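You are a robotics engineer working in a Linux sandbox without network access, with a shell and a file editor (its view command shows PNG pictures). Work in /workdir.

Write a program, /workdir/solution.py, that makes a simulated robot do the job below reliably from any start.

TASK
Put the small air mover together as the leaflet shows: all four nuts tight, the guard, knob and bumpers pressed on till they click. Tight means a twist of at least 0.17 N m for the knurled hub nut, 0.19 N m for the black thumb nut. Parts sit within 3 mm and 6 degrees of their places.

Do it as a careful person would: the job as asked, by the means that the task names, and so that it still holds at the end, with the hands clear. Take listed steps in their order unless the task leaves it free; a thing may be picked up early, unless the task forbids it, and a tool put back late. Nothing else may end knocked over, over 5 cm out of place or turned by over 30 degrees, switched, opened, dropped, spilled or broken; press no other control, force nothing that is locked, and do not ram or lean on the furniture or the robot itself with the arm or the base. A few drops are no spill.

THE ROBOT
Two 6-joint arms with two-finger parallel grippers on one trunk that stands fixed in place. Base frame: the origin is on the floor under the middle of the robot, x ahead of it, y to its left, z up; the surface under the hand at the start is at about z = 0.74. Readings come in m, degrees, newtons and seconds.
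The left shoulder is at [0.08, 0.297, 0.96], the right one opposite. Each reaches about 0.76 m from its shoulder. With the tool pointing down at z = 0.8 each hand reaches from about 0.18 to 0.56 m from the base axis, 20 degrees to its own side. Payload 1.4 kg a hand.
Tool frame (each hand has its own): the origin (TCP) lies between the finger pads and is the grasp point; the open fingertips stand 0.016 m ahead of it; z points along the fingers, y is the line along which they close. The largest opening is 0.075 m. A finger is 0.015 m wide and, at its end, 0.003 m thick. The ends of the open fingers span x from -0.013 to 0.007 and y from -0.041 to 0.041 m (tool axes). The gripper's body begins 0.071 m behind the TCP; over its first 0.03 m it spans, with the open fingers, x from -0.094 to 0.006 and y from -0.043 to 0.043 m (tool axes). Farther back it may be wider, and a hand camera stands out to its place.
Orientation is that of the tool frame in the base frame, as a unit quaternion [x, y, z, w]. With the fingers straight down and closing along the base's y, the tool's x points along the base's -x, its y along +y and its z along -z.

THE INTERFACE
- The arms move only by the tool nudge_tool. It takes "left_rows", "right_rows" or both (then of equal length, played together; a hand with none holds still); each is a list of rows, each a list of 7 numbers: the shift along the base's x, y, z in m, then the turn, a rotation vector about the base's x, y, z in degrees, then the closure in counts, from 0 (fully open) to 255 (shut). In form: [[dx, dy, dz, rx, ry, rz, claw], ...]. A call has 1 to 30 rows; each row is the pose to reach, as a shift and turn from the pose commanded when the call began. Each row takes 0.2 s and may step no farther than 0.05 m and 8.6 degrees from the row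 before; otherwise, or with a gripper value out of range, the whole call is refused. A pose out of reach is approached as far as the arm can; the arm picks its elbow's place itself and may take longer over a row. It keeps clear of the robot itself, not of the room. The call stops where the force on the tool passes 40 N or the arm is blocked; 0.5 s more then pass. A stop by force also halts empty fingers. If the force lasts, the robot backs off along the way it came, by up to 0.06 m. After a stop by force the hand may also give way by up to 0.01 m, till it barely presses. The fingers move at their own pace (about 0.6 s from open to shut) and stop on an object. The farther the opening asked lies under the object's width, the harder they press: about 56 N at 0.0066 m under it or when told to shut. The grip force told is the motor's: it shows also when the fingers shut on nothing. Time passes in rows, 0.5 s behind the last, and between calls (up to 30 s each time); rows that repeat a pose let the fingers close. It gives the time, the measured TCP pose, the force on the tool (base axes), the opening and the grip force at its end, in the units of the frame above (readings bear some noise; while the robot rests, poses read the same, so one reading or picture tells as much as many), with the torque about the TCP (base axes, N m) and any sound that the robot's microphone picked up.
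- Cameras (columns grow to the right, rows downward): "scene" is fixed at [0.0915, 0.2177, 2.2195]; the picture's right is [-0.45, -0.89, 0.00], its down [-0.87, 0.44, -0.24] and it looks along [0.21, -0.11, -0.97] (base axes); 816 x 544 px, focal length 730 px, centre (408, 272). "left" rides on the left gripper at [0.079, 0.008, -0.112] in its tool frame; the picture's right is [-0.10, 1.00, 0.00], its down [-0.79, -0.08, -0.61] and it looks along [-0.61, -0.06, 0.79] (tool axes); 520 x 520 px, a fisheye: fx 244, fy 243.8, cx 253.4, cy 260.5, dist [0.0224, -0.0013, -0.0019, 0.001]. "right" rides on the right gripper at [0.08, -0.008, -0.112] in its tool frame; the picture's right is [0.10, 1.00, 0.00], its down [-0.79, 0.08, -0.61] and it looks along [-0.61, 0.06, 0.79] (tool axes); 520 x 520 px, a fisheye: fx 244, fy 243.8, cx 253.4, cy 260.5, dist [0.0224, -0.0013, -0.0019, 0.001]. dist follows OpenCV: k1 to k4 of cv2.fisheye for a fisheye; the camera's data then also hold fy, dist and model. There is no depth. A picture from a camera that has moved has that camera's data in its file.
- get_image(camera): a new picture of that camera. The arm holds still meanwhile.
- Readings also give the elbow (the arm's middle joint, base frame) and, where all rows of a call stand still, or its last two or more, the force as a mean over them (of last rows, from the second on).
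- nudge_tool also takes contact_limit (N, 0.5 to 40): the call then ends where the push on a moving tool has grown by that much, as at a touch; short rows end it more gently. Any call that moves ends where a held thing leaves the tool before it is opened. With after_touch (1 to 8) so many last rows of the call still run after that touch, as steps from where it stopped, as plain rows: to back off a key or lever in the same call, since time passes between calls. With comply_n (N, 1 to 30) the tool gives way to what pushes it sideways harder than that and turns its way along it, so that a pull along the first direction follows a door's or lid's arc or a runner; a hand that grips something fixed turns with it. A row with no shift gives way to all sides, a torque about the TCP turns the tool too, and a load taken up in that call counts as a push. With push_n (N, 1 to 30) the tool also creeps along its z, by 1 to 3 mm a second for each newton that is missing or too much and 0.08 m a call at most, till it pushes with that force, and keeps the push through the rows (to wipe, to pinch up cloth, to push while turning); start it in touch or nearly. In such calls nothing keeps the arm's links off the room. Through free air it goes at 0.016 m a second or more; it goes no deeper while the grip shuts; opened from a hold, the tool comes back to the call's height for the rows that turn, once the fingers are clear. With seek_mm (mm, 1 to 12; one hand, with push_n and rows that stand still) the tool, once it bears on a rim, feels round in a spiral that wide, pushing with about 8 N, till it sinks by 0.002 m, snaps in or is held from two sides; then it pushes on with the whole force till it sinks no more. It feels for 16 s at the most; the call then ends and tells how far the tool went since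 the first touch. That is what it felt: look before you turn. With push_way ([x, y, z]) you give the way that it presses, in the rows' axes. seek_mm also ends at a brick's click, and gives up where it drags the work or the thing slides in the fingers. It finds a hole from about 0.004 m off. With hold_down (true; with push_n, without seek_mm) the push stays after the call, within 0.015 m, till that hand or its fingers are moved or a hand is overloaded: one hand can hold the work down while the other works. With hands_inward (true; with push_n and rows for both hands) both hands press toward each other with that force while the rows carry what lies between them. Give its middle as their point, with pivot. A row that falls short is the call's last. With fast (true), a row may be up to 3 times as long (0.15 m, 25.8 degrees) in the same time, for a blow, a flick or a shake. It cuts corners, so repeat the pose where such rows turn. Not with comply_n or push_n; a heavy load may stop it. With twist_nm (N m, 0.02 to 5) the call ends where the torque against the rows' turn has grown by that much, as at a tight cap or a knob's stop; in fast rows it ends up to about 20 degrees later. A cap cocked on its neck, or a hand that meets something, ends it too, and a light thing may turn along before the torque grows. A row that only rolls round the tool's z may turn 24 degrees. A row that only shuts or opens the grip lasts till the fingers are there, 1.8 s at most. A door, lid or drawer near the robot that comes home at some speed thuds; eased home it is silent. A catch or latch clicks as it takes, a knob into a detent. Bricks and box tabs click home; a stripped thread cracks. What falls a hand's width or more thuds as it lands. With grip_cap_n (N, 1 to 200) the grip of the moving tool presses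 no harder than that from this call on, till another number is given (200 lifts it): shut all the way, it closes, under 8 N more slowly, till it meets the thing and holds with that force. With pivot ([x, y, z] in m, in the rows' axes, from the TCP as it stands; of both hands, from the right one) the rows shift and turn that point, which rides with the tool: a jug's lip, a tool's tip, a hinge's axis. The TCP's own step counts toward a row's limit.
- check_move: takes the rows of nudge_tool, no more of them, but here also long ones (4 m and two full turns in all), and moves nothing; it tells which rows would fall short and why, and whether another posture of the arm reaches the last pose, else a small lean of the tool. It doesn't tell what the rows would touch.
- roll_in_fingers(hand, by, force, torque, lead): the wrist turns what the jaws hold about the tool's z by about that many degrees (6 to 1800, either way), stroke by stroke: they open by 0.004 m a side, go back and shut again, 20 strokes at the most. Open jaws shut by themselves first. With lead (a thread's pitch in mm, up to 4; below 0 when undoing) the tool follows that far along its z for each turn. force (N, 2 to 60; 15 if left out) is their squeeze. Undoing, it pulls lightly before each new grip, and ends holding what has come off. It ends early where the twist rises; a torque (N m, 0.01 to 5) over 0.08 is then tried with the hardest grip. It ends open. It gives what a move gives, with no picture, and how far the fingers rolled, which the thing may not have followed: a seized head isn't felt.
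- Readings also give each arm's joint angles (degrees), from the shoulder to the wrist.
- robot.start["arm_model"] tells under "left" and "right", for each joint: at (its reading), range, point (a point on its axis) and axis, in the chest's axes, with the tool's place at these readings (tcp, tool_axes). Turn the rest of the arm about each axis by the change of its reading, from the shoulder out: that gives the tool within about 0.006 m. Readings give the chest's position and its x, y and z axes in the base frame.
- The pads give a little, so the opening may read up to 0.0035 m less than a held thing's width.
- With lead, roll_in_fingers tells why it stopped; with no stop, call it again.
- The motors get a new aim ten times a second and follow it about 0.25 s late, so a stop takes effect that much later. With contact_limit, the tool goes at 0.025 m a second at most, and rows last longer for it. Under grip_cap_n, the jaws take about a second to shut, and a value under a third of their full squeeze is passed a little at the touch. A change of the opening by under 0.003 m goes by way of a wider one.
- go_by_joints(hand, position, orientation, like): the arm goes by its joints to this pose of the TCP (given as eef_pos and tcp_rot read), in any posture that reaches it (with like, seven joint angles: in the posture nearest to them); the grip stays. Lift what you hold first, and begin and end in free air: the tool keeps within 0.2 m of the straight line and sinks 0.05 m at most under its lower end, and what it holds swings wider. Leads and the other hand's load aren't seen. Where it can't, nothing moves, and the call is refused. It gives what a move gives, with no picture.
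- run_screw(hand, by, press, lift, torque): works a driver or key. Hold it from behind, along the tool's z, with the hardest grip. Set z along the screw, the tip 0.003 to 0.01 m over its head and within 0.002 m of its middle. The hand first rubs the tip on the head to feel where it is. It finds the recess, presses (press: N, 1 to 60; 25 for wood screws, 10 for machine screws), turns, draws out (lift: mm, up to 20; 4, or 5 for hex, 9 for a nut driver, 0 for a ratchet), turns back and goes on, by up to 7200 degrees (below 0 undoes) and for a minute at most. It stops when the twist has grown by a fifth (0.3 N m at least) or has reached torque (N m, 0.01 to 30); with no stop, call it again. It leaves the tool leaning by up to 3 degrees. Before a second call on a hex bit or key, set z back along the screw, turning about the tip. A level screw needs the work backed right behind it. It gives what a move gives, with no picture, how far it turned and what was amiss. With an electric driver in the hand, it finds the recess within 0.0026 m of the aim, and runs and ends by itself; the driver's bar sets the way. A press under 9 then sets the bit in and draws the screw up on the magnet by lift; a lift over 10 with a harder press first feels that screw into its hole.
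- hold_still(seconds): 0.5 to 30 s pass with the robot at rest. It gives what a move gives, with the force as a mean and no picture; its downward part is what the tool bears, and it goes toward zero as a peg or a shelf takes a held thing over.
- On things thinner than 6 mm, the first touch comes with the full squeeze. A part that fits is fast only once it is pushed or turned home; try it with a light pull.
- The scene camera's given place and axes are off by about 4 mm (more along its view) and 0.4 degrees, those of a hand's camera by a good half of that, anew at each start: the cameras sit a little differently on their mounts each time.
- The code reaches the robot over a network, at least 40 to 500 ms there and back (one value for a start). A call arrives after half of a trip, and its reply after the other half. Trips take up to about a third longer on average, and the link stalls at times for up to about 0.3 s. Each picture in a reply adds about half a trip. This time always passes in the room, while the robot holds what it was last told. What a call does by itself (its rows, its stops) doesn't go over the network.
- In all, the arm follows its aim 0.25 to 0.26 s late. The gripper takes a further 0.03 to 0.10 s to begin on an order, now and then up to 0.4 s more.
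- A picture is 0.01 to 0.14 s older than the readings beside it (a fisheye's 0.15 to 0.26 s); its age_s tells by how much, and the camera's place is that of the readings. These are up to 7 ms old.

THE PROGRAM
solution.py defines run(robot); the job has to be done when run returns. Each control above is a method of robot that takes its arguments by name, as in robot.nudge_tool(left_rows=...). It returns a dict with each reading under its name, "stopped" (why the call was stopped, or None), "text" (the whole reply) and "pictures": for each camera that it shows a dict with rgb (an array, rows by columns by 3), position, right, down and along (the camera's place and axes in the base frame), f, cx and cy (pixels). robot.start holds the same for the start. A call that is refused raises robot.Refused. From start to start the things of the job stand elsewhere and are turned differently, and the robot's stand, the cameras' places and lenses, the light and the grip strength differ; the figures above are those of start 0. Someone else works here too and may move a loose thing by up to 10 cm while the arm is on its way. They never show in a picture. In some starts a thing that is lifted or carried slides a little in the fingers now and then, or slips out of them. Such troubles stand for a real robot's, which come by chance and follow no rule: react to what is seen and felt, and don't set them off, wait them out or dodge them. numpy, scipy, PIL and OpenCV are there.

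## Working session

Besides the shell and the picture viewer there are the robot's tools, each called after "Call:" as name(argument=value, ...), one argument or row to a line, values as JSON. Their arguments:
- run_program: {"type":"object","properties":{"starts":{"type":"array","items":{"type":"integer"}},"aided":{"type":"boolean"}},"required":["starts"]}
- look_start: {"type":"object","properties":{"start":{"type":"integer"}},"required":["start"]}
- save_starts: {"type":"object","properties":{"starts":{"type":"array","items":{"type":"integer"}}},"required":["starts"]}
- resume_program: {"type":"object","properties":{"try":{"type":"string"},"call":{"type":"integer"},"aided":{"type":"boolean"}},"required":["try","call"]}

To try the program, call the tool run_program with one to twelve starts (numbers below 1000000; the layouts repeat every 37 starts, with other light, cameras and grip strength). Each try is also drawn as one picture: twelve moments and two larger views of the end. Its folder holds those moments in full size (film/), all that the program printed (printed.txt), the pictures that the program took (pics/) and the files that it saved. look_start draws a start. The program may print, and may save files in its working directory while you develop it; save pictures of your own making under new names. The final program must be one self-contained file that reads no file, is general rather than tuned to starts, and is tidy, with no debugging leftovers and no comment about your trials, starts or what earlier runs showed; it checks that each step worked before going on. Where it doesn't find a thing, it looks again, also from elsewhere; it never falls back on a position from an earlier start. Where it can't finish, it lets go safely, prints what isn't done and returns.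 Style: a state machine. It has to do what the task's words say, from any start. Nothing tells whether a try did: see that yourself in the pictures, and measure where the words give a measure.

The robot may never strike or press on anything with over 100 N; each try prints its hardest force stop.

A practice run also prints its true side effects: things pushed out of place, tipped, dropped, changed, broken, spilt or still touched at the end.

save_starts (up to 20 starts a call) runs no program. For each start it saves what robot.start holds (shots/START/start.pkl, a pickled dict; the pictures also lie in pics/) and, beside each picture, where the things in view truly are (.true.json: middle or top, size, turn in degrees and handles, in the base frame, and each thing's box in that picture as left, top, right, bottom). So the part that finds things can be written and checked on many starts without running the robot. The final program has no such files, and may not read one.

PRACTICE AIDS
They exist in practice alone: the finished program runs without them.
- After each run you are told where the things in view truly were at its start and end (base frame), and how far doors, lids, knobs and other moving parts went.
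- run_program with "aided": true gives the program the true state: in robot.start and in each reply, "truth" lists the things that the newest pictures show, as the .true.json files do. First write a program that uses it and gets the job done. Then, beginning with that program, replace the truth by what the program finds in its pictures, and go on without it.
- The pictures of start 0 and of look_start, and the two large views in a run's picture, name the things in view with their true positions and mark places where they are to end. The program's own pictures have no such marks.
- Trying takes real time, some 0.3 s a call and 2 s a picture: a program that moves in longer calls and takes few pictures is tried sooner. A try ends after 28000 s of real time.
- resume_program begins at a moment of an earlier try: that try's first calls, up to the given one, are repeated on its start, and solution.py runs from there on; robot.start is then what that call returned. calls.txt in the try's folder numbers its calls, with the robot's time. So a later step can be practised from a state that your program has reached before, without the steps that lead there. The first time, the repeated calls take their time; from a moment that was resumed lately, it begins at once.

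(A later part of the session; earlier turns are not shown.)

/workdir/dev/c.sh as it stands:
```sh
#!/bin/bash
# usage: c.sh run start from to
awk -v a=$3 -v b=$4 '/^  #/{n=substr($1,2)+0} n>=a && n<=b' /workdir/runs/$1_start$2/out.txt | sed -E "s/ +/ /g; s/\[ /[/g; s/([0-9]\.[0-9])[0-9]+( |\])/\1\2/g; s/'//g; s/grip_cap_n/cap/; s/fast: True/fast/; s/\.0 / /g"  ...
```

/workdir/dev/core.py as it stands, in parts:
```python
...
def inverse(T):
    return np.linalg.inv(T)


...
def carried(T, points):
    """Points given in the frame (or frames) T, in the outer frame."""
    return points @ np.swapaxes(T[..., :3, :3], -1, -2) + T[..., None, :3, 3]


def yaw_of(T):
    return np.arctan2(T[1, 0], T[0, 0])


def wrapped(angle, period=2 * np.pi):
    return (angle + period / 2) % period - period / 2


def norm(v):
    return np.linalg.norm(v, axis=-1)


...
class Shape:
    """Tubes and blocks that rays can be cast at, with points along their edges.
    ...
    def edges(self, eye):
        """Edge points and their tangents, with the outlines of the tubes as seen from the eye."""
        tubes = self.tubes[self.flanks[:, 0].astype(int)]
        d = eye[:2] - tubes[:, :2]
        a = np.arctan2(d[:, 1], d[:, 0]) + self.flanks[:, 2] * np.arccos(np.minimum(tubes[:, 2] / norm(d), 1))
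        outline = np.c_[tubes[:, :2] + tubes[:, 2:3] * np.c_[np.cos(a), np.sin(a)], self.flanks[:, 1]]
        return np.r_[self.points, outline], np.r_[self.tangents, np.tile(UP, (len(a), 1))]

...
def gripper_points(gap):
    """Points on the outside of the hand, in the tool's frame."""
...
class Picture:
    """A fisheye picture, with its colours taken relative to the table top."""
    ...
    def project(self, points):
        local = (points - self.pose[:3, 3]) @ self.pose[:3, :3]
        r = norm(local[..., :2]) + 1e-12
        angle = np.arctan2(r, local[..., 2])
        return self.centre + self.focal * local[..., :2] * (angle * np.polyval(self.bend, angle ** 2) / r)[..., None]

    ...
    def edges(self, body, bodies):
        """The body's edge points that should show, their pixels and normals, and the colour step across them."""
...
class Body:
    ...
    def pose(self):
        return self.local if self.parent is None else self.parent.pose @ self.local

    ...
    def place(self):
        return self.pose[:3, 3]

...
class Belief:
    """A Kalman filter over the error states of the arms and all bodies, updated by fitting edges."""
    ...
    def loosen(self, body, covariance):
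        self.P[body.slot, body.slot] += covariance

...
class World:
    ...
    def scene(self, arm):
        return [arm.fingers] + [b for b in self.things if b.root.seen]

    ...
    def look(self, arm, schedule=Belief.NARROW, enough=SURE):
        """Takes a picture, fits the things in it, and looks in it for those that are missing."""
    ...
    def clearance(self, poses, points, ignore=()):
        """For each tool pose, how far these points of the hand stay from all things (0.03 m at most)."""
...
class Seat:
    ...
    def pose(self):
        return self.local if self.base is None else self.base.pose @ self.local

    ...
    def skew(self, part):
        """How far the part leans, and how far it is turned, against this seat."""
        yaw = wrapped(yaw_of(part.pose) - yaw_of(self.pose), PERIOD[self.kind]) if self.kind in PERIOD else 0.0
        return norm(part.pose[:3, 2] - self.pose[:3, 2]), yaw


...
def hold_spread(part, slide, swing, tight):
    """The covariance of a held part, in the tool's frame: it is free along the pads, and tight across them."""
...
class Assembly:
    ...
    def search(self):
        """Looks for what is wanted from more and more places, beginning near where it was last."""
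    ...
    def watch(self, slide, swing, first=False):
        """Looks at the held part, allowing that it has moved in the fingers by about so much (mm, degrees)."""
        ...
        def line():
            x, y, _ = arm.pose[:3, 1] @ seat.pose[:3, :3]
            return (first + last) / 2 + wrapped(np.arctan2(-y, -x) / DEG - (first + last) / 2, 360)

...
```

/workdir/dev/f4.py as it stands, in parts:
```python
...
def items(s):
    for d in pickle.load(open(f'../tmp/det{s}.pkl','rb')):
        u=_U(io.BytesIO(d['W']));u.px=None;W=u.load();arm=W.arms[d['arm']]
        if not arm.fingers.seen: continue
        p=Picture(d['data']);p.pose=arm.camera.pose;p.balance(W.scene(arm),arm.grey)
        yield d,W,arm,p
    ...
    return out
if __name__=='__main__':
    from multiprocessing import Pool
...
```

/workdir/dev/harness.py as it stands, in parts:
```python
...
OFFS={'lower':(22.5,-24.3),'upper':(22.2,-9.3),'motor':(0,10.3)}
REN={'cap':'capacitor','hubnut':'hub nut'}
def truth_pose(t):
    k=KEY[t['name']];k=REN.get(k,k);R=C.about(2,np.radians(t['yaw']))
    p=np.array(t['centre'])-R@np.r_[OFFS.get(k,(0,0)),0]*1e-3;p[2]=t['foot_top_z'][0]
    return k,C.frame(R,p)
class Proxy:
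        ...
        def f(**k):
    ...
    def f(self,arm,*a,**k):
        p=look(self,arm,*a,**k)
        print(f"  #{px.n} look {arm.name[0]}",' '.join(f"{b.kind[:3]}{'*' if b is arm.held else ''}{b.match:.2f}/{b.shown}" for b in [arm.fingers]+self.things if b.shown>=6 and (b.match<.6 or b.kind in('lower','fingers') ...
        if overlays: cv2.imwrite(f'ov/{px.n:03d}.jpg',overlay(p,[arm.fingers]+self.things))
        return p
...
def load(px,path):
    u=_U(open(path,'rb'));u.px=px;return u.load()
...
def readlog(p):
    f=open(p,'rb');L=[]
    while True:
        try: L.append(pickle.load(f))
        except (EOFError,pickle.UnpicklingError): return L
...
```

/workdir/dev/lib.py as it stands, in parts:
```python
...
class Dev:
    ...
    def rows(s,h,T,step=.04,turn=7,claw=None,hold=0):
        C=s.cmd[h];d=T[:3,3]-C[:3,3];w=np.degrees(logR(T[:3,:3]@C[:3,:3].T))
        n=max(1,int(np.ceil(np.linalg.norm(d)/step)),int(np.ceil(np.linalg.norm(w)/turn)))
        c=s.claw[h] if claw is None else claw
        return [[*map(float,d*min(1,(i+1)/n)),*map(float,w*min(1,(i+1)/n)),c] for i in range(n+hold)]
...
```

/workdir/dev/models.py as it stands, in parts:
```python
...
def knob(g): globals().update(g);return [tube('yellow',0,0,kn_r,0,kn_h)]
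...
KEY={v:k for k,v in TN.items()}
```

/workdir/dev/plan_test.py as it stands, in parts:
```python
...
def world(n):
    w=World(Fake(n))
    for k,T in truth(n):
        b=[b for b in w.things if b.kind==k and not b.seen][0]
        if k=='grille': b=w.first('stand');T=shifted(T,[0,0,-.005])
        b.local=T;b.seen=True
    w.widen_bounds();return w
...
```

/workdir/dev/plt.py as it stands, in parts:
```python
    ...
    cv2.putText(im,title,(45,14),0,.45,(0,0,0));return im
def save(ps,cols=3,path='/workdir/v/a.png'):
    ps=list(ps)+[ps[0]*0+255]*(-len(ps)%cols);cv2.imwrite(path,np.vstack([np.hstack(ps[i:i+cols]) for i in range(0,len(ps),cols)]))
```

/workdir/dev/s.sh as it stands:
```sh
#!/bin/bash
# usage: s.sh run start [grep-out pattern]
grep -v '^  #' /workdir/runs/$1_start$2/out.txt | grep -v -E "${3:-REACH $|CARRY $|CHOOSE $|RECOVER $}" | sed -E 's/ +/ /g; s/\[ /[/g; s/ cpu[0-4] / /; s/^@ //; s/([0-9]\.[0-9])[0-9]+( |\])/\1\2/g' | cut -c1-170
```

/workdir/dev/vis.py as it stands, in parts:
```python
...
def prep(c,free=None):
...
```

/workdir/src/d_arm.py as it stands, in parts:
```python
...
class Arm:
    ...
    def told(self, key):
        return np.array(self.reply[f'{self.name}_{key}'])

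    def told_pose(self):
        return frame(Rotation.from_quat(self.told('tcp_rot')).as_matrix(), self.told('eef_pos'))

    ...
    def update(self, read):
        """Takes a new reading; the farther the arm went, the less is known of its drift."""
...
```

```bash
cd /workdir/dev; cat > tr.py <<'E'
import sys,glob,re,os,collections
from harness import *
# true vs estimated lateral miss at the end of each ALIGN, in (away from camera, across) axes, and the landing miss
from scipy.spatial.transform import Rotation as Ro
res=[]
for d in sorted(glob.glob(f'/workdir/runs/018_start*')+glob.glob(f'/workdir/runs/017_start*')):
    out=open(d+'/out.txt').read()
    S=re.findall(r'@ (\d+)-(\d+) \S+ \S+ (.*?) ([A-Z]+)( BAD)? ?(.*)',out)
    L={e['n']:e for e in readlog(d+'/log.pkl')}
    for i,(a,b,kind,st,bad,txt) in enumerate(S[:-2]):
        if st!='ALIGN' or bad or S[i+1][3]!='INSERT' or int(S[i+1][1])-int(b)<2 or L[int(b)]['name']!='get_image': continue
        e=L[int(b)];h=e['args']['camera'];tr=[(t,*truth_pose(t)) for t in e['r'].get('truth') or [] if t['name'] in KEY]
        nx=L[int(b)+1]['r'];k=int(b)
        while L[k]['name']!='nudge_tool': k-=1
        pv=L[k]['r'];tcp=np.array(pv[h+'_eef_pos'])
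        me=[(C.norm(np.array(t['centre'])-tcp),t,T) for t,k,T in tr if k==kind];low=[T for t,k,T in tr if k=='lower']
        if not me or not low or kind in('upper','motor','grille'): continue
        _,t,T=min(me,key=lambda x:x[0]);spots=[s for l in C.LEAFLET if l[0]==kind for s in l[2]]
        P=C.carried(low[0],np.c_[spots,np.zeros(len(spots))]*1e-3)[:,:2];true=(np.array(t['centre'][:2])-P)*1e3;true=true[C.norm(true).argmin()]
        est=np.array(re.search(r'miss \[(.*?)\]',txt)[1].split(),float)[:2]
        drift=(np.array(nx[h+'_eef_pos'])-tcp)[:2]*1e3
        away=(tcp-np.array(e['r']['pictures'][h]['position']))[:2];away/=C.norm(away);A=np.array([away,[-away[1],away[0]]])
        res.append((d.split('/')[-1],int(b),kind,S[i+2][3]=='RELEASE',A@true,A@est,A@drift,t['tilt']))
pickle.dump(res,open('/workdir/tmp/tr.pkl','wb'))
E
python tr.py; cat > tr2.py <<'E'
import pickle,numpy as np,sys
np.set_printoptions(precision=1,suppress=True,linewidth=200)
res=pickle.load(open('/workdir/tmp/tr.pkl','rb'))
for kind in sorted({r[2] for r in res}):
    R=[r for r in res if r[2]==kind];E=np.array([r[4]-r[5] for r in R])
    print(kind,len(R),'true-est mean',E.mean(0),'sd',E.std(0),end=' | by true landing:')
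    land=np.array([np.linalg.norm(r[4]+r[6]) for r in R]);ok=np.array([r[3] for r in R])
    for a,b in((0,1),(1,1.5),(1.5,2),(2,3),(3,9)):
        m=(land>=a)&(land<b);print(f' {a}-{b}: {ok[m].sum()}/{m.sum()}',end='')
    print()
for r in res:
    if (r[0],r[2]) in(('018_start17','bumper'),('018_start6','hub nut')): print(r[1],r[2],r[3],'true',r[4],'est',r[5],'drift',r[6],'land',r[4]+r[6],r[7])
E
python tr2.py
```

```text
bumper 135 true-est mean [-0.4 18.4] sd [66.5 61.4] | by true landing: 0-1: 6/29 1-1.5: 11/32 1.5-2: 7/19 2-3: 6/17 3-9: 2/23
capacitor 22 true-est mean [-1.2  0.2] sd [0.7 0.6] | by true landing: 0-1: 9/9 1-1.5: 7/7 1.5-2: 5/5 2-3: 1/1 3-9: 0/0
guard 12 true-est mean [0.2 0.2] sd [0.7 0.8] | by true landing: 0-1: 8/8 1-1.5: 3/3 1.5-2: 0/0 2-3: 1/1 3-9: 0/0
hub nut 42 true-est mean [-1.3 -0.1] sd [0.8 0.6] | by true landing: 0-1: 10/10 1-1.5: 2/2 1.5-2: 5/5 2-3: 2/6 3-9: 3/19
impeller 24 true-est mean [-1.  -0.2] sd [0.7 0.6] | by true landing: 0-1: 9/9 1-1.5: 10/10 1.5-2: 3/3 2-3: 0/0 3-9: 0/2
knob 23 true-est mean [ 0.2 -0.1] sd [1.1 0.5] | by true landing: 0-1: 13/13 1-1.5: 6/6 1.5-2: 1/1 2-3: 2/2 3-9: 0/1
mount 92 true-est mean [-0.3 -0.3] sd [1.  0.6] | by true landing: 0-1: 36/39 1-1.5: 20/23 1.5-2: 11/14 2-3: 1/2 3-9: 1/14
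nut 66 true-est mean [-0.2 -0.3] sd [1.  0.7] | by true landing: 0-1: 28/31 1-1.5: 22/23 1.5-2: 2/3 2-3: 1/4 3-9: 1/5
622 bumper False true [-1.5  0.9] est [0.2 0.6] drift [-0.4 -0.3] land [-1.9  0.6] 5
632 bumper False true [-3.3 -1.3] est [-2.2 -1.2] drift [1.3 1.6] land [-1.9  0.3] 5
645 bumper False true [0.5 1.2] est [1.3 0.4] drift [-1.8 -0.8] land [-1.3  0.4] 6
658 bumper False true [ 1.7 -0.7] est [ 2.9 -1.1] drift [-2.9  1.4] land [-1.2  0.7] 5
669 bumper False true [-4.8 -0.1] est [-3.7 -0.3] drift [1.4 0.8] land [-3.4  0.8] 6
689 bumper False true [-1.2  0.6] est [-0.   0.1] drift [0.  0.3] land [-1.2  1. ] 7
701 bumper False true [-3.  -0.8] est [-1.5 -1.2] drift [0.7 0.7] land [-2.2 -0.1] 6
713 bumper False true [3.2 0.9] est [4.4 0.2] drift [0.9 0.4] land [4.2 1.2] 6
742 bumper True true [0.5 0.3] est [-0.9  0.2] drift [-0.   0.1] land [0.5 0.4] 4
761 bumper False true [-0.3 -0.3] est [0.8 0.1] drift [-1.6  0.3] land [-1.9  0.1] 0
772 bumper False true [-0.3 -0.3] est [-2.   1.4] drift [ 0.8 -1.7] land [ 0.5 -2. ] 0
783 bumper False true [-0.3 -0.3] est [ 0.1 -0.4] drift [-1.5 -0.3] land [-1.8 -0.6] 0
791 bumper False true [-1.1  0.4] est [ 2.3 -1.1] drift [-3.5  1.7] land [-4.6  2. ] 0
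800 bumper True true [-1.   0.6] est [-3.7 -1.3] drift [2.2 1.2] land [1.2 1.9] 0
151 hub nut False true [-1.2  0.3] est [0.5 0.3] drift [-1.2 -1.1] land [-2.4 -0.9] 3
157 hub nut False true [-2.7 -1.4] est [-1. -1.] drift [-0.9  0.2] land [-3.6 -1.2] 3
163 hub nut False true [-1.3  0.2] est [ 1.  -0.2] drift [-2.4 -0.3] land [-3.6 -0.1] 3
184 hub nut False true [-6.1 -0.1] est [-4.4 -0.1] drift [-0.2  2. ] land [-6.3  1.9] 4
190 hub nut False true [-1.1  0.4] est [0.2 0.5] drift [-1.4  0.4] land [-2.4  0.8] 5
200 hub nut False true [-2.1  0.5] est [-1.1  0.3] drift [-0.9  0.8] land [-3.   1.3] 5
235 hub nut True true [ 0.7 -0.9] est [ 0.5 -0.8] drift [-1.3  1.2] land [-0.7  0.3] 1
```

```bash
cd /workdir/dev; cat > tl.py <<'E'
import sys,glob,re,os,collections
from harness import *
G=collections.defaultdict(list)
for d in sorted(glob.glob(f'/workdir/runs/018_start*')):
    out=open(d+'/out.txt').read()
    S=re.findall(r'@ (\d+)-(\d+) \S+ \S+ (.*?) ([A-Z]+)( BAD)? ?(.*)',out)
    L={e['n']:e for e in readlog(d+'/log.pkl')};cur=None;line=[]
    for a,b,kind,st,bad,txt in S:
        m=re.match(r'(.*?) ([lr])(\d+) cost',txt)
        if m: cur=m
        if st=='GRASP': line.append([cur[1],cur[2]+cur[3],[]])
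        if st in('ALIGN',):
            for n in range(int(a)+1,int(b)+1):
                e=L[n]
                if e['name']!='get_image': continue
                cam=np.array(e['r']['pictures'][e['args']['camera']]['position'])
                me=[t for t in e['r'].get('truth') or [] if REN.get(KEY.get(t['name']),KEY.get(t['name']))==cur[1]]
                if me: line[-1][2].append(min(me,key=lambda t:C.norm(np.array(t['centre'])-cam)-2*t['centre'][2])['tilt'])
    print(d[-7:],' '.join(f"{k[:3]}:{h}="+''.join(str(min(x,9)) for x in t[:12]) for k,h,t in line if t and k in('bumper','nut','hub nut','knob','mount')))
E
python tl.py | cut -c1-330
```

```text
_start0 mou:l10=02 mou:l0=00 mou:l10=001112222 hub:r10=111222111 kno:l30=110 nut:r0=0111 nut:l10=001000100 nut:l10=11111 bum:l20=0355 bum:l10=166 bum:l10=112202222
start11 mou:l10=010 mou:l0=1121 mou:l10=11 hub:r10=11111 kno:l10=122 nut:r30=001111 nut:l10=000111 nut:r0=2222 bum:r30=0000 bum:l10=000 bum:l10=11788998878
start13 mou:l10=1
start14 nut:l0=1 mou:l10=02 mou:r52=0 mou:r10=012 mou:l10=11 hub:r10=101011 kno:l0=111222
start16 nut:r0=1 bum:l10=0 mou:l10=00 mou:l10=11001001 mou:l10=02 mou:l10=100111011 hub:r10=000010 kno:l20=02
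start17 hub:r0=0 mou:l10=111 mou:l10=111 mou:l10=11 hub:r20=100001 kno:l20=1333 nut:l30=110110 nut:l10=210100 nut:l10=1111111 bum:l30=145555666555 bum:l20=044 bum:l20=000000000000 bum:l20=00
_start3 kno:r0=0 mou:r10=0 mou:l0=1 nut:l0=0 mou:r10=01 mou:r0=02 mou:l20=12111 hub:r10=01111 kno:r0=11 nut:l30=10101111 nut:l10=0011 nut:l10=01100 bum:l0=01 bum:r0=00 bum:l20=00
_start4 mou:l10=101111111 mou:l0=1011101 mou:l10=01 hub:r10=0111111112 kno:l20=1232 nut:l30=01111 nut:l10=111000000011 nut:l10=1111 bum:r20=43 bum:l10=00 bum:l10=00
_start5 mou:l20=11 mou:l10=11 mou:l10=122 hub:l10=01223 kno:l10=11 nut:l38=1 nut:r10=0011 nut:l20=11110000001 nut:l0=100000 bum:r20=00 bum:l10=11
_start6 mou:l20=01 mou:l10=10 mou:l30=0211 hub:r10=022333333322 hub:r10=0111 kno:r10=11 nut:l38=1010100 nut:l20=01011 nut:l20=10000 bum:l30=9999999 bum:l10=999
_start7 mou:l0=12 mou:l0=02 mou:l10=11112 hub:r10=10101 kno:l30=123 nut:l30=00110 nut:l10=00100 nut:l0=11000 bum:r20=00 bum:l10=00 bum:l10=00
_start9 mou:l20=01 mou:l10=1111 mou:l20=000 hub:r20=001011112212 kno:l52=1 kno:r0=02
```

```bash
cd /workdir/dev; cat > ev.py <<'E'
# replays the looks of first ALIGN states and compares the estimate with the truth
import sys,glob,re,os,collections,io,contextlib
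from harness import *
def cases(runs):
    for d in sorted(sum([glob.glob(f'/workdir/runs/{r}_start*') for r in runs],[])):
        S=re.findall(r'@ (\d+)-(\d+) \S+ \S+ (.*?) ([A-Z]+)( BAD)? ?(.*)',open(d+'/out.txt').read())
        todo=[(int(a),int(b),k) for i,(a,b,k,st,bad,txt) in enumerate(S) if st=='ALIGN' and S[i-1][3]=='CARRY' and S[i-2][3]=='GRASP' and int(b)-int(a)>2]
        yield d,todo
class Fake:
    Refused=Exception
    def get_image(s,camera): return s.e['r']
def build(runs):
    out=[]
    for d,todo in cases(runs):
        L={e['n']:e for e in readlog(d+'/log.pkl')}
        for a,b,k in todo:
            out.append((d,a,k));pickle.dump([L[n] for n in range(a+1,min(b,a+5)+1)],open(f'/workdir/tmp/ev/{d.split("/")[-1]}_{a}.pkl','wb'))
    pickle.dump(out,open('/workdir/tmp/ev/index.pkl','wb'))
def one(c,prep=None):
    d,a,k=c;f=Fake();A,_=load(f,f'{d}/snap/{a:04d}.pkl');arm=A.arm;part=arm.held;seat=A.leg.seat
    if seat.base is None: return None
    if prep: prep(A)
    first=True;prev=None;rows=[]
    for e in pickle.load(open(f'/workdir/tmp/ev/{d.split("/")[-1]}_{a}.pkl','rb')):
        if e['name']=='nudge_tool': arm.reply=e['r'];arm.update(arm.told_pose());prev=None;continue
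        if prev: continue
        f.e=prev=e
        try: A.watch(*((1.5,3,True) if first else (.3,.7)))
        except C.Trouble: pass
        first=False
        tr=[(t,*truth_pose(t)) for t in e['r'].get('truth') or [] if t['name'] in KEY]
        me=[(C.norm(np.array(t['centre'])-part.place),t) for t,kk,T in tr if kk==part.kind];low=[T for t,kk,T in tr if kk=='lower']
        if not me or not low or min(me,key=lambda x:x[0])[0]>.06: continue
        t=min(me,key=lambda x:x[0])[1]
        mid=np.r_[OFFS.get(part.kind,(0,0)),t['size'][2]*500 if 0 else (part.shape.high[2]+part.shape.low[2])*500]*1e-3
        est=C.carried(C.inverse(A.shell.pose)@part.pose,mid[None])[0];true=C.carried(C.inverse(low[0]),np.array([t['centre']]))[0]
        err=A.shell.pose[:3,:3]@(true-est)*1e3
        away=(part.place-arm.camera.place)[:2];away/=C.norm(away)
        rows.append([err[:2]@away,err[:2]@[-away[1],away[0]],err[2],np.degrees(seat.skew(part)[0]),t['tilt'],part.match])
    return (c,np.array(rows)) if rows else None
def report(res):
    for k in sorted({r[0][2] for r in res}):
        X=np.array([r[1][-1] for r in res if r[0][2]==k]);F=np.array([r[1][0] for r in res if r[0][2]==k])
        print(k.ljust(9),str(len(X)).rjust(3),'mean',X[:,:3].mean(0),'sd',X[:,:3].std(0),'first lean est rms %.1f max %.1f true rms %.1f match %.2f'%(np.sqrt((F[:,3]**2).mean()),F[:,3].max(),np.sqrt((F[:,4]**2).mean()),X[:,5].mean()))
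def evaluate(kinds,prep=None,step=1):
    idx=[c for c in pickle.load(open('/workdir/tmp/ev/index.pkl','rb')) if c[2] in kinds][::step]
    res=[r for r in (one(c,prep) for c in idx) if r];report(res);return res
if __name__=='__main__':
    os.makedirs('/workdir/tmp/ev',exist_ok=True);build(['018','017'])
E
export OMP_NUM_THREADS=1 OPENBLAS_NUM_THREADS=1; python ev.py; cat > e1.py <<'E'
from ev import *
mode=sys.argv[1]
hs=C.hold_spread
if mode!='0': C.hold_spread=lambda part,slide,swing,tight: hs(part,slide,swing*min(1,part.shape.radius/.045)**float(mode),tight)
evaluate(['bumper','hub nut','knob','capacitor'])
E
(time python e1.py 0 > ../tmp/e0.txt 2>&1) 2>&1 | grep real & python e1.py 1.5 > ../tmp/e1.txt 2>&1; wait; tail -n 5 ../tmp/e0.txt ../tmp/e1.txt
```

```text
real	5m47.630s
==> ../tmp/e0.txt <==
bumper     32 mean [ 0.34 -0.12  0.67] sd [1.33 0.53 1.34] first lean est rms 4.5 max 7.9 true rms 1.1 match 0.72
capacitor  22 mean [-1.09  0.11  1.84] sd [0.66 0.45 0.84] first lean est rms 1.1 max 3.2 true rms 0.9 match 0.74
hub nut    23 mean [-0.4   0.2   1.82] sd [0.48 0.46 0.79] first lean est rms 0.8 max 2.0 true rms 0.7 match 0.74
knob       22 mean [ 0.06 -0.11  1.68] sd [0.93 0.46 0.99] first lean est rms 2.0 max 3.6 true rms 0.8 match 0.68

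==> ../tmp/e1.txt <==
bumper     32 mean [ 0.35 -0.11  0.56] sd [1.35 0.54 1.49] first lean est rms 1.1 max 2.3 true rms 1.1 match 0.68
capacitor  22 mean [-1.08  0.11  1.83] sd [0.66 0.45 0.84] first lean est rms 1.1 max 2.8 true rms 0.9 match 0.74
hub nut    23 mean [-0.44  0.2   1.83] sd [0.46 0.47 0.82] first lean est rms 0.5 max 0.9 true rms 0.7 match 0.74
knob       22 mean [ 0.05 -0.12  1.66] sd [0.91 0.47 0.98] first lean est rms 1.2 max 2.3 true rms 0.8 match 0.68
```

```bash
cd /workdir/dev; cat > cu.py <<'E'
# close-ups of the held part, with and without the fitted edges
from ev import *
kind=sys.argv[1];idx=[c for c in pickle.load(open('/workdir/tmp/ev/index.pkl','rb')) if c[2]==kind and '018' in c[0]][::int(sys.argv[2])][:6]
tiles=[]
for c in idx:
    d,a,k=c;f=Fake();A,_=load(f,f'{d}/snap/{a:04d}.pkl');arm=A.arm;part=arm.held
    f.e=pickle.load(open(f'/workdir/tmp/ev/{d.split("/")[-1]}_{a}.pkl','rb'))[0]
    A.world.belief.loosen(part,C.hold_spread(part,1.5,.5,.1));p=A.world.look(arm,C.Belief.WIDE)
    c0=p.project(C.carried(part.pose,part.shape.middle[None]))[0].round().astype(int);K=5;r=30
    raw=p.rgb[c0[1]-r:c0[1]+r,c0[0]-r:c0[0]+r];raw=(255*(raw/raw.max())**.7).astype(np.uint8)[:,:,::-1]
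    im=cv2.resize(raw,None,fx=K,fy=K,interpolation=cv2.INTER_CUBIC);im2=im.copy()
    pts,px,nr,st=p.edges(part,A.world.scene(arm))
    for q in p.project(C.carried(part.pose,part.shape.points)): cv2.circle(im2,tuple(np.round((q-c0+r+.5)*K-.5).astype(int)),1,(255,0,0),-1)
    for q in px: cv2.circle(im2,tuple(np.round((q-c0+r+.5)*K-.5).astype(int)),2,(0,255,0),-1)
    tiles.append(np.vstack([im[::-1,::-1],im2[::-1,::-1]]));print(d[-7:],a,round(part.match,2),np.degrees(np.arccos(-arm.pose[2,2])).round())
cv2.imwrite('/workdir/v/a.png',np.hstack(tiles))
E
python cu.py bumper 4
```

```text
_start0 705 0.8 20.0
start11 646 0.53 10.0
start17 756 0.67 20.0
_start3 751 0.58 20.0
_start5 636 0.5 20.0
_start7 621 0.65 21.0
```

View /workdir/v/a.png

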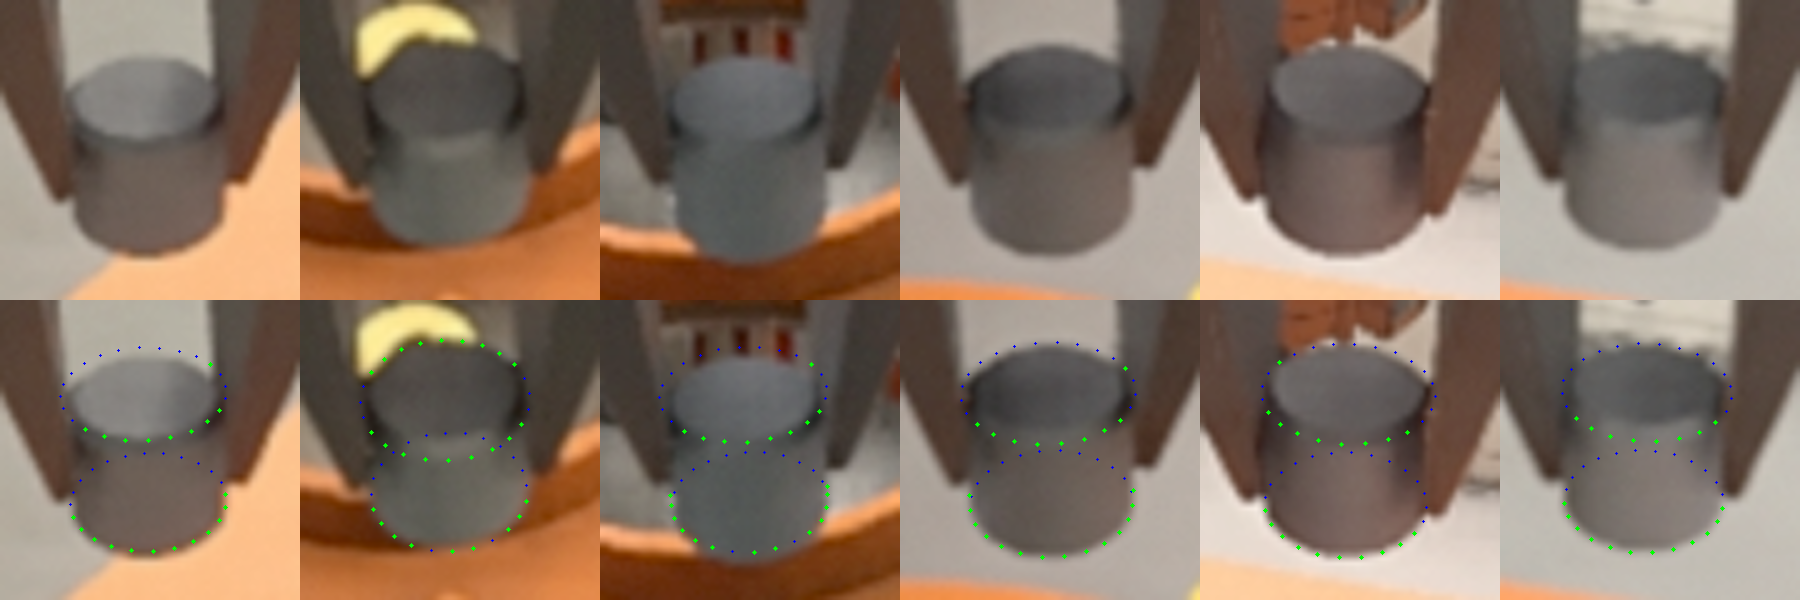

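```bash
cd /workdir/dev; python - <<'E'
import json,glob
seen={}
for t in json.load(open(sorted(glob.glob('/workdir/shots/0/pics/*scene*.true.json'))[0]))['things'] if isinstance(json.load(open(sorted(glob.glob('/workdir/shots/0/pics/*scene*.true.json'))[0])),dict) else json.load(open(sorted(glob.glob('/workdir/shots/0/pics/*scene*.true.json'))[0])):
    if t['name'] not in seen: seen[t['name']]=1;print(t['name'],t.get('size'),t.get('foot_top_z'))
E
cat > e1.py <<'E'
from ev import *
T=C.Tube;O=C.O
hs=C.hold_spread
C.hold_spread=lambda part,slide,swing,tight: hs(part,slide,swing*min(1,part.shape.radius/.045)**1.5,tight)
C.PAINT['flat']=((.6,.61,.65),(.5,.51,.55))
V={'a':lambda:C.Shape([T('flat',O,9.95,(0.2,15)),T('grey',O,8.9,(15,17))]),
   'b':lambda:C.Shape([T('flat',O,9.95,(0.2,15)),T('grey',O,8.9,(15,17))],True),
   'c':lambda:C.Shape([T('flat',O,9.95,(0.2,15)),T('flat',O,8.9,(15,17))]),
   'd':lambda:C.Shape([T('flat',O,9.95,(0.2,15)),T('flat',O,8.9,(15,17))],True)}
for v in sys.argv[1]:
    C.SHAPES['bumper']=V[v]();print(v,end=' ');evaluate(['bumper'])
E
export OMP_NUM_THREADS=1 OPENBLAS_NUM_THREADS=1; python e1.py ab > ../tmp/e0.txt 2>&1 & python e1.py cd > ../tmp/e1.txt 2>&1; wait; tail -n 5 ../tmp/e0.txt ../tmp/e1.txt
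```

```text
lower fan shell [0.225, 0.228, 0.104] [0.74, 0.844]
rubber motor mount [0.02, 0.02, 0.014] [0.74, 0.754]
fan motor [0.093, 0.083, 0.063] [0.74, 0.803]
white impeller [0.132, 0.132, 0.028] [0.74, 0.768]
green capacitor [0.026, 0.026, 0.046] [0.74, 0.786]
snout grille [0.005, 0.063, 0.078] [0.745, 0.823]
upper fan shell [0.225, 0.2, 0.062] [0.74, 0.802]
knurled hub nut [0.024, 0.024, 0.014] [0.74, 0.754]
inlet guard [0.11, 0.11, 0.027] [0.74, 0.767]
yellow speed knob [0.028, 0.028, 0.018] [0.74, 0.758]
black thumb nut [0.026, 0.026, 0.015] [0.74, 0.755]
rubber bumper [0.02, 0.02, 0.018] [0.74, 0.758]
==> ../tmp/e0.txt <==
a bumper     32 mean [ 0.38 -0.12  0.53] sd [1.33 0.52 1.27] first lean est rms 0.9 max 1.8 true rms 1.1 match 0.72
b bumper     32 mean [ 0.45 -0.15  0.18] sd [1.21 0.53 0.83] first lean est rms 1.0 max 1.6 true rms 1.1 match 0.75

==> ../tmp/e1.txt <==
c bumper     32 mean [ 0.26 -0.16  0.55] sd [1.16 0.53 0.79] first lean est rms 0.4 max 1.0 true rms 1.1 match 0.73
d bumper     32 mean [ 0.32 -0.15  0.47] sd [1.13 0.52 0.74] first lean est rms 0.4 max 0.9 true rms 1.1 match 0.78
```

```bash
cd /workdir/dev; cat > w13.py <<'E'
from ev import *
d='/workdir/runs/018_start13';f=Fake();L={e['n']:e for e in readlog(d+'/log.pkl')}
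A,_=load(f,d+'/snap/0043.pkl');arm=A.world.arms[1]
for n in(38,46,54,62):
    arm.reply=L[n]['r'];arm.update(arm.told_pose())
    P=C.carried(C.inverse(arm.pose)@A.shell.pose,A.shell.shape.points)*1e3
    m=(P[:,2]<-60)&(P[:,2]>-150)&(abs(P[:,1])<45)&(P[:,0]<100)
    Q=P[m];print(n,arm.pose[:3,3]*1e3,Q[np.argsort(Q[:,1])][::3].round().astype(int).tolist())
    print(' clearance',A.world.clearance(arm.pose[None],C.gripper_points(.039))*1e3)
E
python w13.py | cut -c1-700; cat > fb.py <<'E'
from ev import *
for s in(5,6):
    d=f'/workdir/runs/018_start{s}';prev=None
    for p in sorted(glob.glob(d+'/snap/*.pkl')):
        A,_=load(Fake(),p)
        if any(b.kind=='bumper' and b.seen and b.place[0]>.78 for b in A.world.things): print(s,prev,p,[ (b.place.round(3),b.seen) for b in A.world.things if b.kind=='bumper']);break
        prev=p
E
python fb.py; grep -E "look.*bum" ../runs/018_start5/out.txt | head -8 | cut -c1-200
```

```text
38 [659.71 -40.39 766.69] [[87, -45, -65], [51, -43, -88], [84, -43, -62], [81, -41, -65], [79, -39, -64], [79, -38, -64], [49, -36, -85], [51, -34, -88], [77, -32, -61], [50, -31, -86], [58, -31, -73], [68, -31, -65], [75, -30, -60], [49, -29, -85], [51, -29, -84], [60, -29, -76], [70, -29, -68], [80, -29, -60], [48, -27, -85], [86, -25, -64], [88, -23, -67], [90, -21, -70], [93, -20, -72], [95, -18, -75], [97, -16, -78], [100, -14, -81], [82, -11, -109], [82, -11, -108], [83, -11, -111], [81, -11, -107], [42, -10, -77], [86, -9, -110], [82, -9, -105], [86, -8, -110], [82, -8, -105], [85, -6, -109], [82, -6, -106], [83, -6, -110], [82, -6, -108], [44, -4, -79], [41, 2, -75], [43, 8, -78], [
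 clearance [2.09]
46 [657.52 -34.73 768.75] [[84, -44, -61], [81, -43, -65], [87, -42, -64], [80, -40, -63], [52, -38, -88], [78, -35, -61], [70, -35, -66], [60, -35, -74], [50, -35, -82], [49, -35, -84], [50, -34, -85], [48, -33, -83], [75, -33, -66], [65, -33, -74], [55, -33, -82], [81, -31, -65], [84, -29, -68], [86, -27, -71], [92, -26, -70], [94, -24, -73], [97, -22, -76], [99, -20, -79], [97, -18, -85], [85, -15, -109], [84, -15, -107], [43, -14, -77], [84, -14, -111], [82, -14, -108], [85, -13, -112], [81, -13, -107], [87, -11, -110], [83, -11, -106], [86, -10, -110], [84, -10, -106], [85, -9, -109], [84, -9, -107], [45, -8, -79], [42, -2, -75], [44, 4, -78], [42, 10, -75], [44, 16, -78], [2, 21, -96],
 clearance [5.06]
54 [658.88 -36.36 769.75] [[53, -45, -89], [87, -44, -63], [83, -43, -66], [85, -41, -61], [82, -40, -65], [87, -39, -64], [85, -37, -60], [86, -36, -62], [79, -33, -61], [57, -32, -77], [67, -32, -69], [77, -32, -61], [49, -32, -84], [50, -31, -85], [49, -31, -82], [60, -30, -79], [69, -30, -72], [79, -30, -64], [86, -29, -62], [84, -27, -68], [87, -25, -71], [89, -23, -74], [91, -21, -76], [93, -19, -79], [96, -17, -82], [98, -15, -85], [86, -12, -109], [85, -12, -107], [85, -11, -111], [82, -11, -108], [86, -10, -112], [82, -10, -107], [46, -10, -80], [87, -9, -110], [84, -8, -106], [87, -7, -110], [84, -7, -106], [86, -6, -109], [85, -6, -108], [43, -4, -75], [45, 2, -78], [42, 8, -75], 
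 clearance [6.37]
62 [659.32 -37.47 769.48] [[89, -45, -65], [53, -44, -88], [88, -42, -65], [83, -42, -66], [86, -40, -61], [82, -39, -64], [51, -37, -85], [86, -35, -62], [79, -33, -61], [74, -31, -63], [64, -31, -71], [54, -31, -79], [52, -31, -87], [50, -30, -84], [51, -30, -85], [79, -29, -64], [69, -29, -71], [59, -29, -79], [86, -28, -62], [88, -26, -65], [49, -24, -84], [46, -22, -80], [48, -20, -82], [45, -18, -79], [48, -16, -81], [45, -15, -78], [86, -11, -108], [85, -11, -107], [44, -11, -77], [85, -10, -111], [82, -10, -108], [86, -9, -111], [82, -9, -107], [87, -7, -110], [84, -7, -106], [87, -6, -110], [84, -6, -106], [86, -5, -108], [85, -5, -107], [46, -5, -79], [43, 1, -75], [45, 7, -78], [4
 clearance [5.25]
5 None /workdir/runs/018_start5/snap/0039.pkl [(array([0.38, 0.53, 0.74]), True), (array([0.25, 0.06, 0.74]), True), (array([0.81, 0.11, 0.74]), True)]
6 /workdir/runs/018_start6/snap/0784.pkl /workdir/runs/018_start6/snap/0796.pkl [(array([0.48, 0.44, 0.74]), True), (array([0.53, 0.  , 0.84]), True), (array([0.8 , 0.1 , 0.74]), True)]
  #43 look l fin0.76/38 low0.67/308 mou0.82/51 bum0.84/28
  #58 look l fin0.79/38 mou0.83/51 bum0.83/7
  #77 look l fin0.86/38 mou0.84/50 bum0.66/27
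  #79 look l fin0.82/38 mou0.59/51 bum0.65/27
  #631 look r fin0.80/38 low0.50/148 upp0.58/116 cap0.73/67 kno0.44/13 nut0.80/43 bum0.80/27
  #633 look r fin0.83/38 low0.44/138 upp0.73/70 cap0.63/57 nut0.85/11 bum0.55/27
  #637 look r fin0.85/38 low0.83/10 upp0.77/376 imp0.67/51 hub0.51/40 nut0.83/47 nut0.71/45 mot0.79/6 bum*0.71/19
  #639 look r fin0.85/38 low0.83/12 upp0.69/363 imp0.60/66 hub0.42/40 nut0.82/50 nut0.71/47 bum*0.78/18
```

```bash
cd /workdir/dev; cat > fb.py <<'E'
from ev import *
tiles=[]
for s,snapn,rng in((5,39,range(0,25)),(6,796,range(784,796))):
    d=f'/workdir/runs/018_start{s}';L={e['n']:e for e in readlog(d+'/log.pkl')}
    A,_=load(Fake(),f'{d}/snap/{snapn:04d}.pkl');b=max((b for b in A.world.things if b.kind=='bumper'),key=lambda b:b.place[0])
    for n in rng:
        e=L[n]
        if e['name']!='get_image': continue
        h=e['args']['camera'];arm=A.world.arms[h=='right'];p=C.Picture(e['r']['pictures'][h]);arm.update(p.told@C.inverse(arm.mount));p.pose=arm.camera.pose
        if C.norm(b.place-p.pose[:3,3])>.46: continue
        c=p.project(b.place[None]+[0,0,.008])[0]
        if c.min()<0 or c.max()>520: continue
        im=cv2.getRectSubPix(p.rgb,(100,100),tuple(c.astype(float)))[::-1,::-1,::-1];im=cv2.resize(im,None,fx=3,fy=3,interpolation=cv2.INTER_CUBIC).clip(0,255).astype(np.uint8).copy()
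        cv2.circle(im,(150,150),40,(0,255,0),1);cv2.putText(im,f'{s}:{n}',(5,15),0,.5,(0,0,255));tiles.append(im)
cv2.imwrite('/workdir/v/a.png',np.hstack(tiles[:6]))
E
python fb.py
```

```text
(no output)
```

View /workdir/v/a.png

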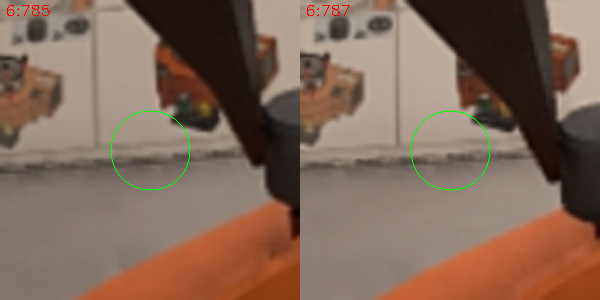

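```bash
cd /workdir/dev; cat > sl.py <<'E'
from ev import *
G=collections.defaultdict(list)
for d,a,k in pickle.load(open('/workdir/tmp/ev/index.pkl','rb')):
    A,_=load(Fake(),f'{d}/snap/{a:04d}.pkl');part=A.arm.held
    e=pickle.load(open(f'/workdir/tmp/ev/{d.split("/")[-1]}_{a}.pkl','rb'))[0]
    if e['name']!='get_image': continue
    me=[(C.norm(np.array(t['centre'])-part.place),t) for t in e['r'].get('truth') or [] if REN.get(KEY.get(t['name']),KEY.get(t['name']))==part.kind]
    if not me: continue
    t=min(me,key=lambda x:x[0])[1];mid=np.r_[OFFS.get(part.kind,(0,0)),(part.shape.high[2]+part.shape.low[2])*500]*1e-3
    G[part.kind].append((round((t['centre'][2]-C.carried(part.pose,mid[None])[0][2])*1e3,1),t['tilt'],d[-11:].lstrip('/s'),a))
for k,v in G.items():
    z=np.array([x[0] for x in v]);m=np.median(z);print(k,len(v),'median',m,'out:',[x for x in v if (x[0]<m-3 or x[1]>=3) and abs(x[0])<40][:9])
E
python sl.py | cut -c1-330; grep -l "left the tool" ../runs/*/out.txt | tr '\n' ' '
```

```text
mount 70 median 0.55 out: []
motor 22 median -0.4 out: [(np.float64(-6.7), 0, '017_start15', 138), (np.float64(-13.0), 6, '018_start5', 102), (np.float64(-4.6), 4, '018_start6', 101)]
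impeller 22 median -0.30000000000000004 out: []
hub nut 23 median 0.7 out: []
knob 22 median -0.2 out: []
capacitor 22 median 0.15000000000000002 out: []
grille 24 median -0.8 out: [(np.float64(-4.0), 1, '017_start2', 316)]
upper 19 median 0.2 out: [(np.float64(0.9), 3, '017_start0', 321), (np.float64(-3.3), 3, '017_start10', 428), (np.float64(-3.5), 5, '017_start6', 468), (np.float64(4.1), 3, '018_start11', 327), (np.float64(-2.9), 2, '018_start3', 403), (np.float64(2.0), 4, '018_start6', 373)]
nut 54 median 0.6499999999999999 out: [(np.float64(-0.4), 3, '017_start12', 490), (np.float64(-4.5), 1, '018_start17', 518), (np.float64(-2.6), 1, '018_start3', 424)]
bumper 62 median -1.2 out: [(np.float64(-31.1), 0, '017_start1', 965), (np.float64(-33.1), 0, '017_start12', 703), (np.float64(-32.0), 0, '017_start12', 808), (np.float64(-29.8), 0, '017_start12', 840), (np.float64(-32.8), 0, '017_start6', 779), (np.float64(-31.5), 0, '017_start6', 796), (np.float64(-35.2), 0, '017_start6', 872)
guard 18 median 0.1 out: []
../runs/015_start0/out.txt ../runs/015_start1/out.txt ../runs/015_start5/out.txt ../runs/017_start10/out.txt ../runs/017_start19/out.txt ../runs/018_start0/out.txt ../runs/018_start3/out.txt ../runs/018_start4/out.txt ../runs/018_start6/out.txt 
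```

```bash
cd /workdir/dev; for f in $(grep -l "left the tool" ../runs/*/out.txt); do echo "$f: $(grep -A3 'left the tool' $f | grep -E 'left the tool|^@|: the' | sed -E 's/ +/ /g; s/STOP.*(heard: [a-z]+).*/\1/; s/STOP.*//' | cut -c1-120 | head -4 | tr '\n' '|')"; done; ./c.sh 018 4 268 277 200; ./s.sh 018 5 | grep -E "mount (ALIGN|INSERT|RELEASE)|motor" | head -16 | cut -c1-140
```

```text
../runs/015_start0/out.txt:  #243 t506 r 19r [ 89.04 471.22 106.6 ] 59d c201.0 -> [ 499.5 -273.9 888.7] F[ 6.1 -1. -0.3] Mz0.03 g16.0/0 |guard, carry: the right arm was stopped on its way|@ 242-243 t503+3 cpu0 guard CARRY BAD |
../runs/015_start1/out.txt:  #259 t502 r 11r [-6.43 7.69 -4.27] 130d c255.0 {'twist_nm': 0.15, 'fast': np.True_} -> [473.9 -9.5 855.7] F[-5.8 -3.5 -| #281 t548 r 11r [-5.86 6.74 -4.67] 130d c255.0 {'twist_nm': 0.15, 'fast': np.True_} -> [472.4 -8.8 855.6] F[-2.2 -1.7 -| #320 t632 r 11r [ 1.15 2.29 -5.06] 133d c255.0 {'twist_nm': 0.15, 'fast': np.True_} -> [497.1 -20.3 856. ] F[-5.9 -3.1 | #359 t713 r 11r [ 3.57 4.83 -5.34] 133d c255.0 {'twist_nm': 0.15, 'fast': np.True_} -> [508.5 -25.7 856.7] F[-3.6 -2.7 |
../runs/015_start5/out.txt:  #255 t576 r 11r [-3.38 1.86 -1.3 ] 170d c255.0 {'twist_nm': 0.15, 'fast': np.True_} -> [ 398.3 -126.6 854.2] F[ 3.4 1.2|
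../runs/017_start10/out.txt:  #417 t859 l 17r [-184.21 -328.42 84.91] 3d c136.0 -> [648.7 134. 975. ] F[-0.4 2.1 1.5] Mz0.03 g35.1/0 |upper, carry: the left arm was stopped on its way|@ 416-417 t857+2 cpu0 upper CARRY BAD |
../runs/017_start19/out.txt:  #196 t380 r 1r [-1.18 -1.38 -8. ] 1d c195.0 -> [ 667. -163.6 788.5] F[5.2 0.3 0. ] Mz0.01 g20.2/0 |
../runs/018_start0/out.txt:  #117 t217 r 12r [ 47.11 177.64 27.62] 3d c255.0 -> [404.1 -90.7 934.8] F[ 0.6 -0.9 2.1] Mz-0.07 g0.0/43 |motor, carry: the right arm was stopped on its way|@ 116-117 t214+3 cpu0 motor CARRY BAD | #273 t500 l 27r [ 0. -1.65 -5.35] 71d c255.0 {'fast': False, 'twist_nm': 0.27} -> [433.7 -0.2 831.7] F[ 2. -0.6 0.1] Mz|
../runs/018_start3/out.txt:  #192 t340 r 13r [-33.43 288.81 81.05] 39d c212.0 -> [ 428.8 -329.2 791.1] F[-0.3 0.7 1.9] Mz-0.04 g12.5/0 |impeller, carry: the right arm was stopped on its way|@ 191-192 t339+1 cpu0 impeller CARRY BAD |
../runs/018_start4/out.txt:  #270 t575 r 11r [6.7 0.72 1.95] 170d c255.0 {'fast': True, 'twist_nm': 0.15} -> [427.4 8.6 835.9] F[-3.3 -2.3 -0.3] Mz-|
../runs/018_start6/out.txt:  #759 t1462 l 14r [ 141.33 -286.97 104.16] 15d c231.0 -> [534.4 -11.1 902.1] F[-5. 4. 0.2] Mz-0.01 g7.6/0 heard: thud|bumper, carry: the left arm was stopped on its way|@ 758-759 t1459+3 cpu0 bumper CARRY BAD |
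 #268 t569 r 5r [-6.9 -1.4 -3.7] 5d c126 -> [405. 8.5 836.2] F[-4.5 -5.1 0.5] Mz0 g38.2/0 
 #269 t571 r 1r [0. 0. 0.] 0d c255 {cap: 15} -> [406.4 10. 836. ] F[-4.4 -5.3 0.3] Mz0 g23.2/12 
 #270 t575 r 11r [6.7 0.7 1.9] 170d c255 {fast, twist_nm: 0.15} -> [427.4 8.6 835.9] F[-3.3 -2.3 -0.3] Mz-0 g0.0/10 STOP stopped in row 10 (right hand): the held thing left the tool; the commanded pos
 #271 t576 r 1r [0. 0. 0.] 0d c126 -> [421.8 5.8 835.6] F[-5.8 -6.1 0.2] Mz-0 g37.9/0 
 #272 t579 r 9r [-18.7 2.1 1.7] 150d c126 {fast} -> [411.5 -8.2 841.1] F[7.1 -1.3 2.2] Mz-0.2 g37.9/0 
 #273 t582 r 1r [0. 0. 0.] 0d c255 {cap: 15} -> [416.5 -0.4 844.1] F[5.2 -2.6 3.4] Mz-0 g0.1/9 
hub nut, screw: the jaws did not shut on the nut
@ 195-273 t388+194 cpu8 hub nut SCREW BAD turned 2685 z -7 m0.6 TRUE [-0.5 -0.5 72. ] yaw -154 tilt 0
 #274 t584 r 5r [10.2 -10.1 8.7] 9d c255 -> [417.1 -1.2 846.5] F[5.6 4.3 0.5] Mz-0 g0.1/9 
 #275 t585 r 1r [0. 0. 0.] 0d c210 {cap: 200} -> [415.8 -2.8 846.1] F[2. 0.6 -1.1] Mz-0 g13.0/0 
 #276 t588 r 6r [-2.1 -2.3 40.2] 1d c210 -> [410.5 -4.9 883.3] F[0. 0.2 -2.2] Mz-0 g13.0/0 
 #277 look r fin0.78/37 low0.82/544 imp0.84/133 hub0.79/30
@ 273-277 t582+5 cpu2 hub nut RECOVER 
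@ 277-277 t588+0 cpu0 hub nut CHOOSE 
46-49 t103+3 mount ALIGN miss [-1.2 -0.0 31.8] skew [0.3 0. ] m0.80/40
49-52 t106+4 mount INSERT miss [0.3 0.2 -1.0] skew [0.5 0. ] m0.66/36
52-56 t110+5 mount RELEASE miss [0.2 0.2 0. ] skew [0.1 0. ] m0.82/42 TRUE [-0.5 41.7 7. ] yaw 139 tilt 0
63-66 t130+3 mount ALIGN miss [0.0 -1.1 31.5] skew [0.2 0. ] m0.64/36
66-69 t133+4 mount INSERT miss [0.2 0.0 -2.1] skew [0.2 0. ] m0.54/29
69-73 t137+5 mount RELEASE miss [0.0 0.2 0. ] skew [0.1 0. ] m0.80/43 TRUE [-37.5 -21.3 7. ] yaw -51 tilt 0
82-87 t160+5 mount ALIGN miss [0.3 0.1 29.5] skew [0.2 0. ] m0.71/36
87-90 t166+4 mount INSERT miss [1.9 -0.5 -1.2] skew [0.3 0. ] m0.59/26
90-94 t170+5 mount RELEASE miss [1.0 -0.8 0. ] skew [0.1 0. ] m0.80/41 TRUE [36.5 -21.3 7. ] yaw 8 tilt 0
94-94 t175+0 motor CHOOSE motor r10 cost 0.6 from [0.3 -0.2] to seat dyaw -158
97-101 t184+6 motor GRASP gap 7.3
102-110 t195+10 cpu6 motor ALIGN miss [-0.1 -0.7 13.2] skew [0.1 -0.0] m0.71/348
110-113 t206+4 motor INSERT miss [0.1 -0.8 2.1] skew [1.6 0.2] m0.70/326
113-117 t209+6 motor RELEASE miss [-0.0 -0.0 0. ] skew [0.1 0.0] m0.73/315 TRUE [-0.5 -0.1 21. ] yaw 120 tilt 0
```

```bash
cd /workdir/dev; cat > e2.py <<'E'
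from ev import *
hs=C.hold_spread
C.hold_spread=lambda part,slide,swing,tight: hs(part,slide,swing*min(1,part.shape.radius/.045)**1.5,tight)
pt=C.pointer_turn;rec=[]
def spy(picture,knob,bodies):
    off=pt(picture,knob,bodies);A=cur[0];tr=[t for t in A.robot.e['r']['truth']]
    k=[t for t in tr if KEY.get(t['name'])=='knob'];l=[t for t in tr if KEY.get(t['name'])=='lower']
    if k and l: rec.append((round(np.degrees(C.wrapped(np.radians(k[0]['yaw']-l[0]['yaw'])-C.yaw_of(knob.pose)+C.yaw_of(A.shell.pose))),1),None if off is None else round(np.degrees(off),1)))
    return None
C.pointer_turn=spy;cur=[None]
for c in pickle.load(open('/workdir/tmp/ev/index.pkl','rb')):
    if c[2]=='knob' and '018' in c[0]:
        rec.clear();one(c,lambda A:cur.__setitem__(0,A));print(c[0][-7:],' '.join(f'{a}/{b}' for a,b in rec))
E
export OMP_NUM_THREADS=1 OPENBLAS_NUM_THREADS=1; python e2.py 2>&1 | tail -14; python cu.py knob 2
```

```text
_start0 -2.3/-0.4 -1.8/-0.5 -1.2/0.2
start11 3.1/0.4 2.9/0.6 2.9/0.5
start14 -1.0/-0.4 -0.5/-0.6 -0.5/-0.6
start16 -0.4/1.1 -0.7/1.8
start17 1.2/1.5 0.8/1.3 0.9/1.3
_start3 -0.8/-0.6 -1.3/-0.6
_start4 -0.1/0.0 -0.4/-3.2 -0.2/-3.8
_start5 
_start6 -0.1/-0.4 0.1/-0.4
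_start7 0.6/-3.5 0.1/-4.3 0.0/-4.5
_start9 0.1/-0.6 -0.5/-0.5
_start0 304 0.59 29.0
start14 269 0.65 1.0
start17 254 0.71 20.0
_start4 305 0.62 21.0
_start6 320 0.7 10.0
_start9 326 0.73 0.0
```

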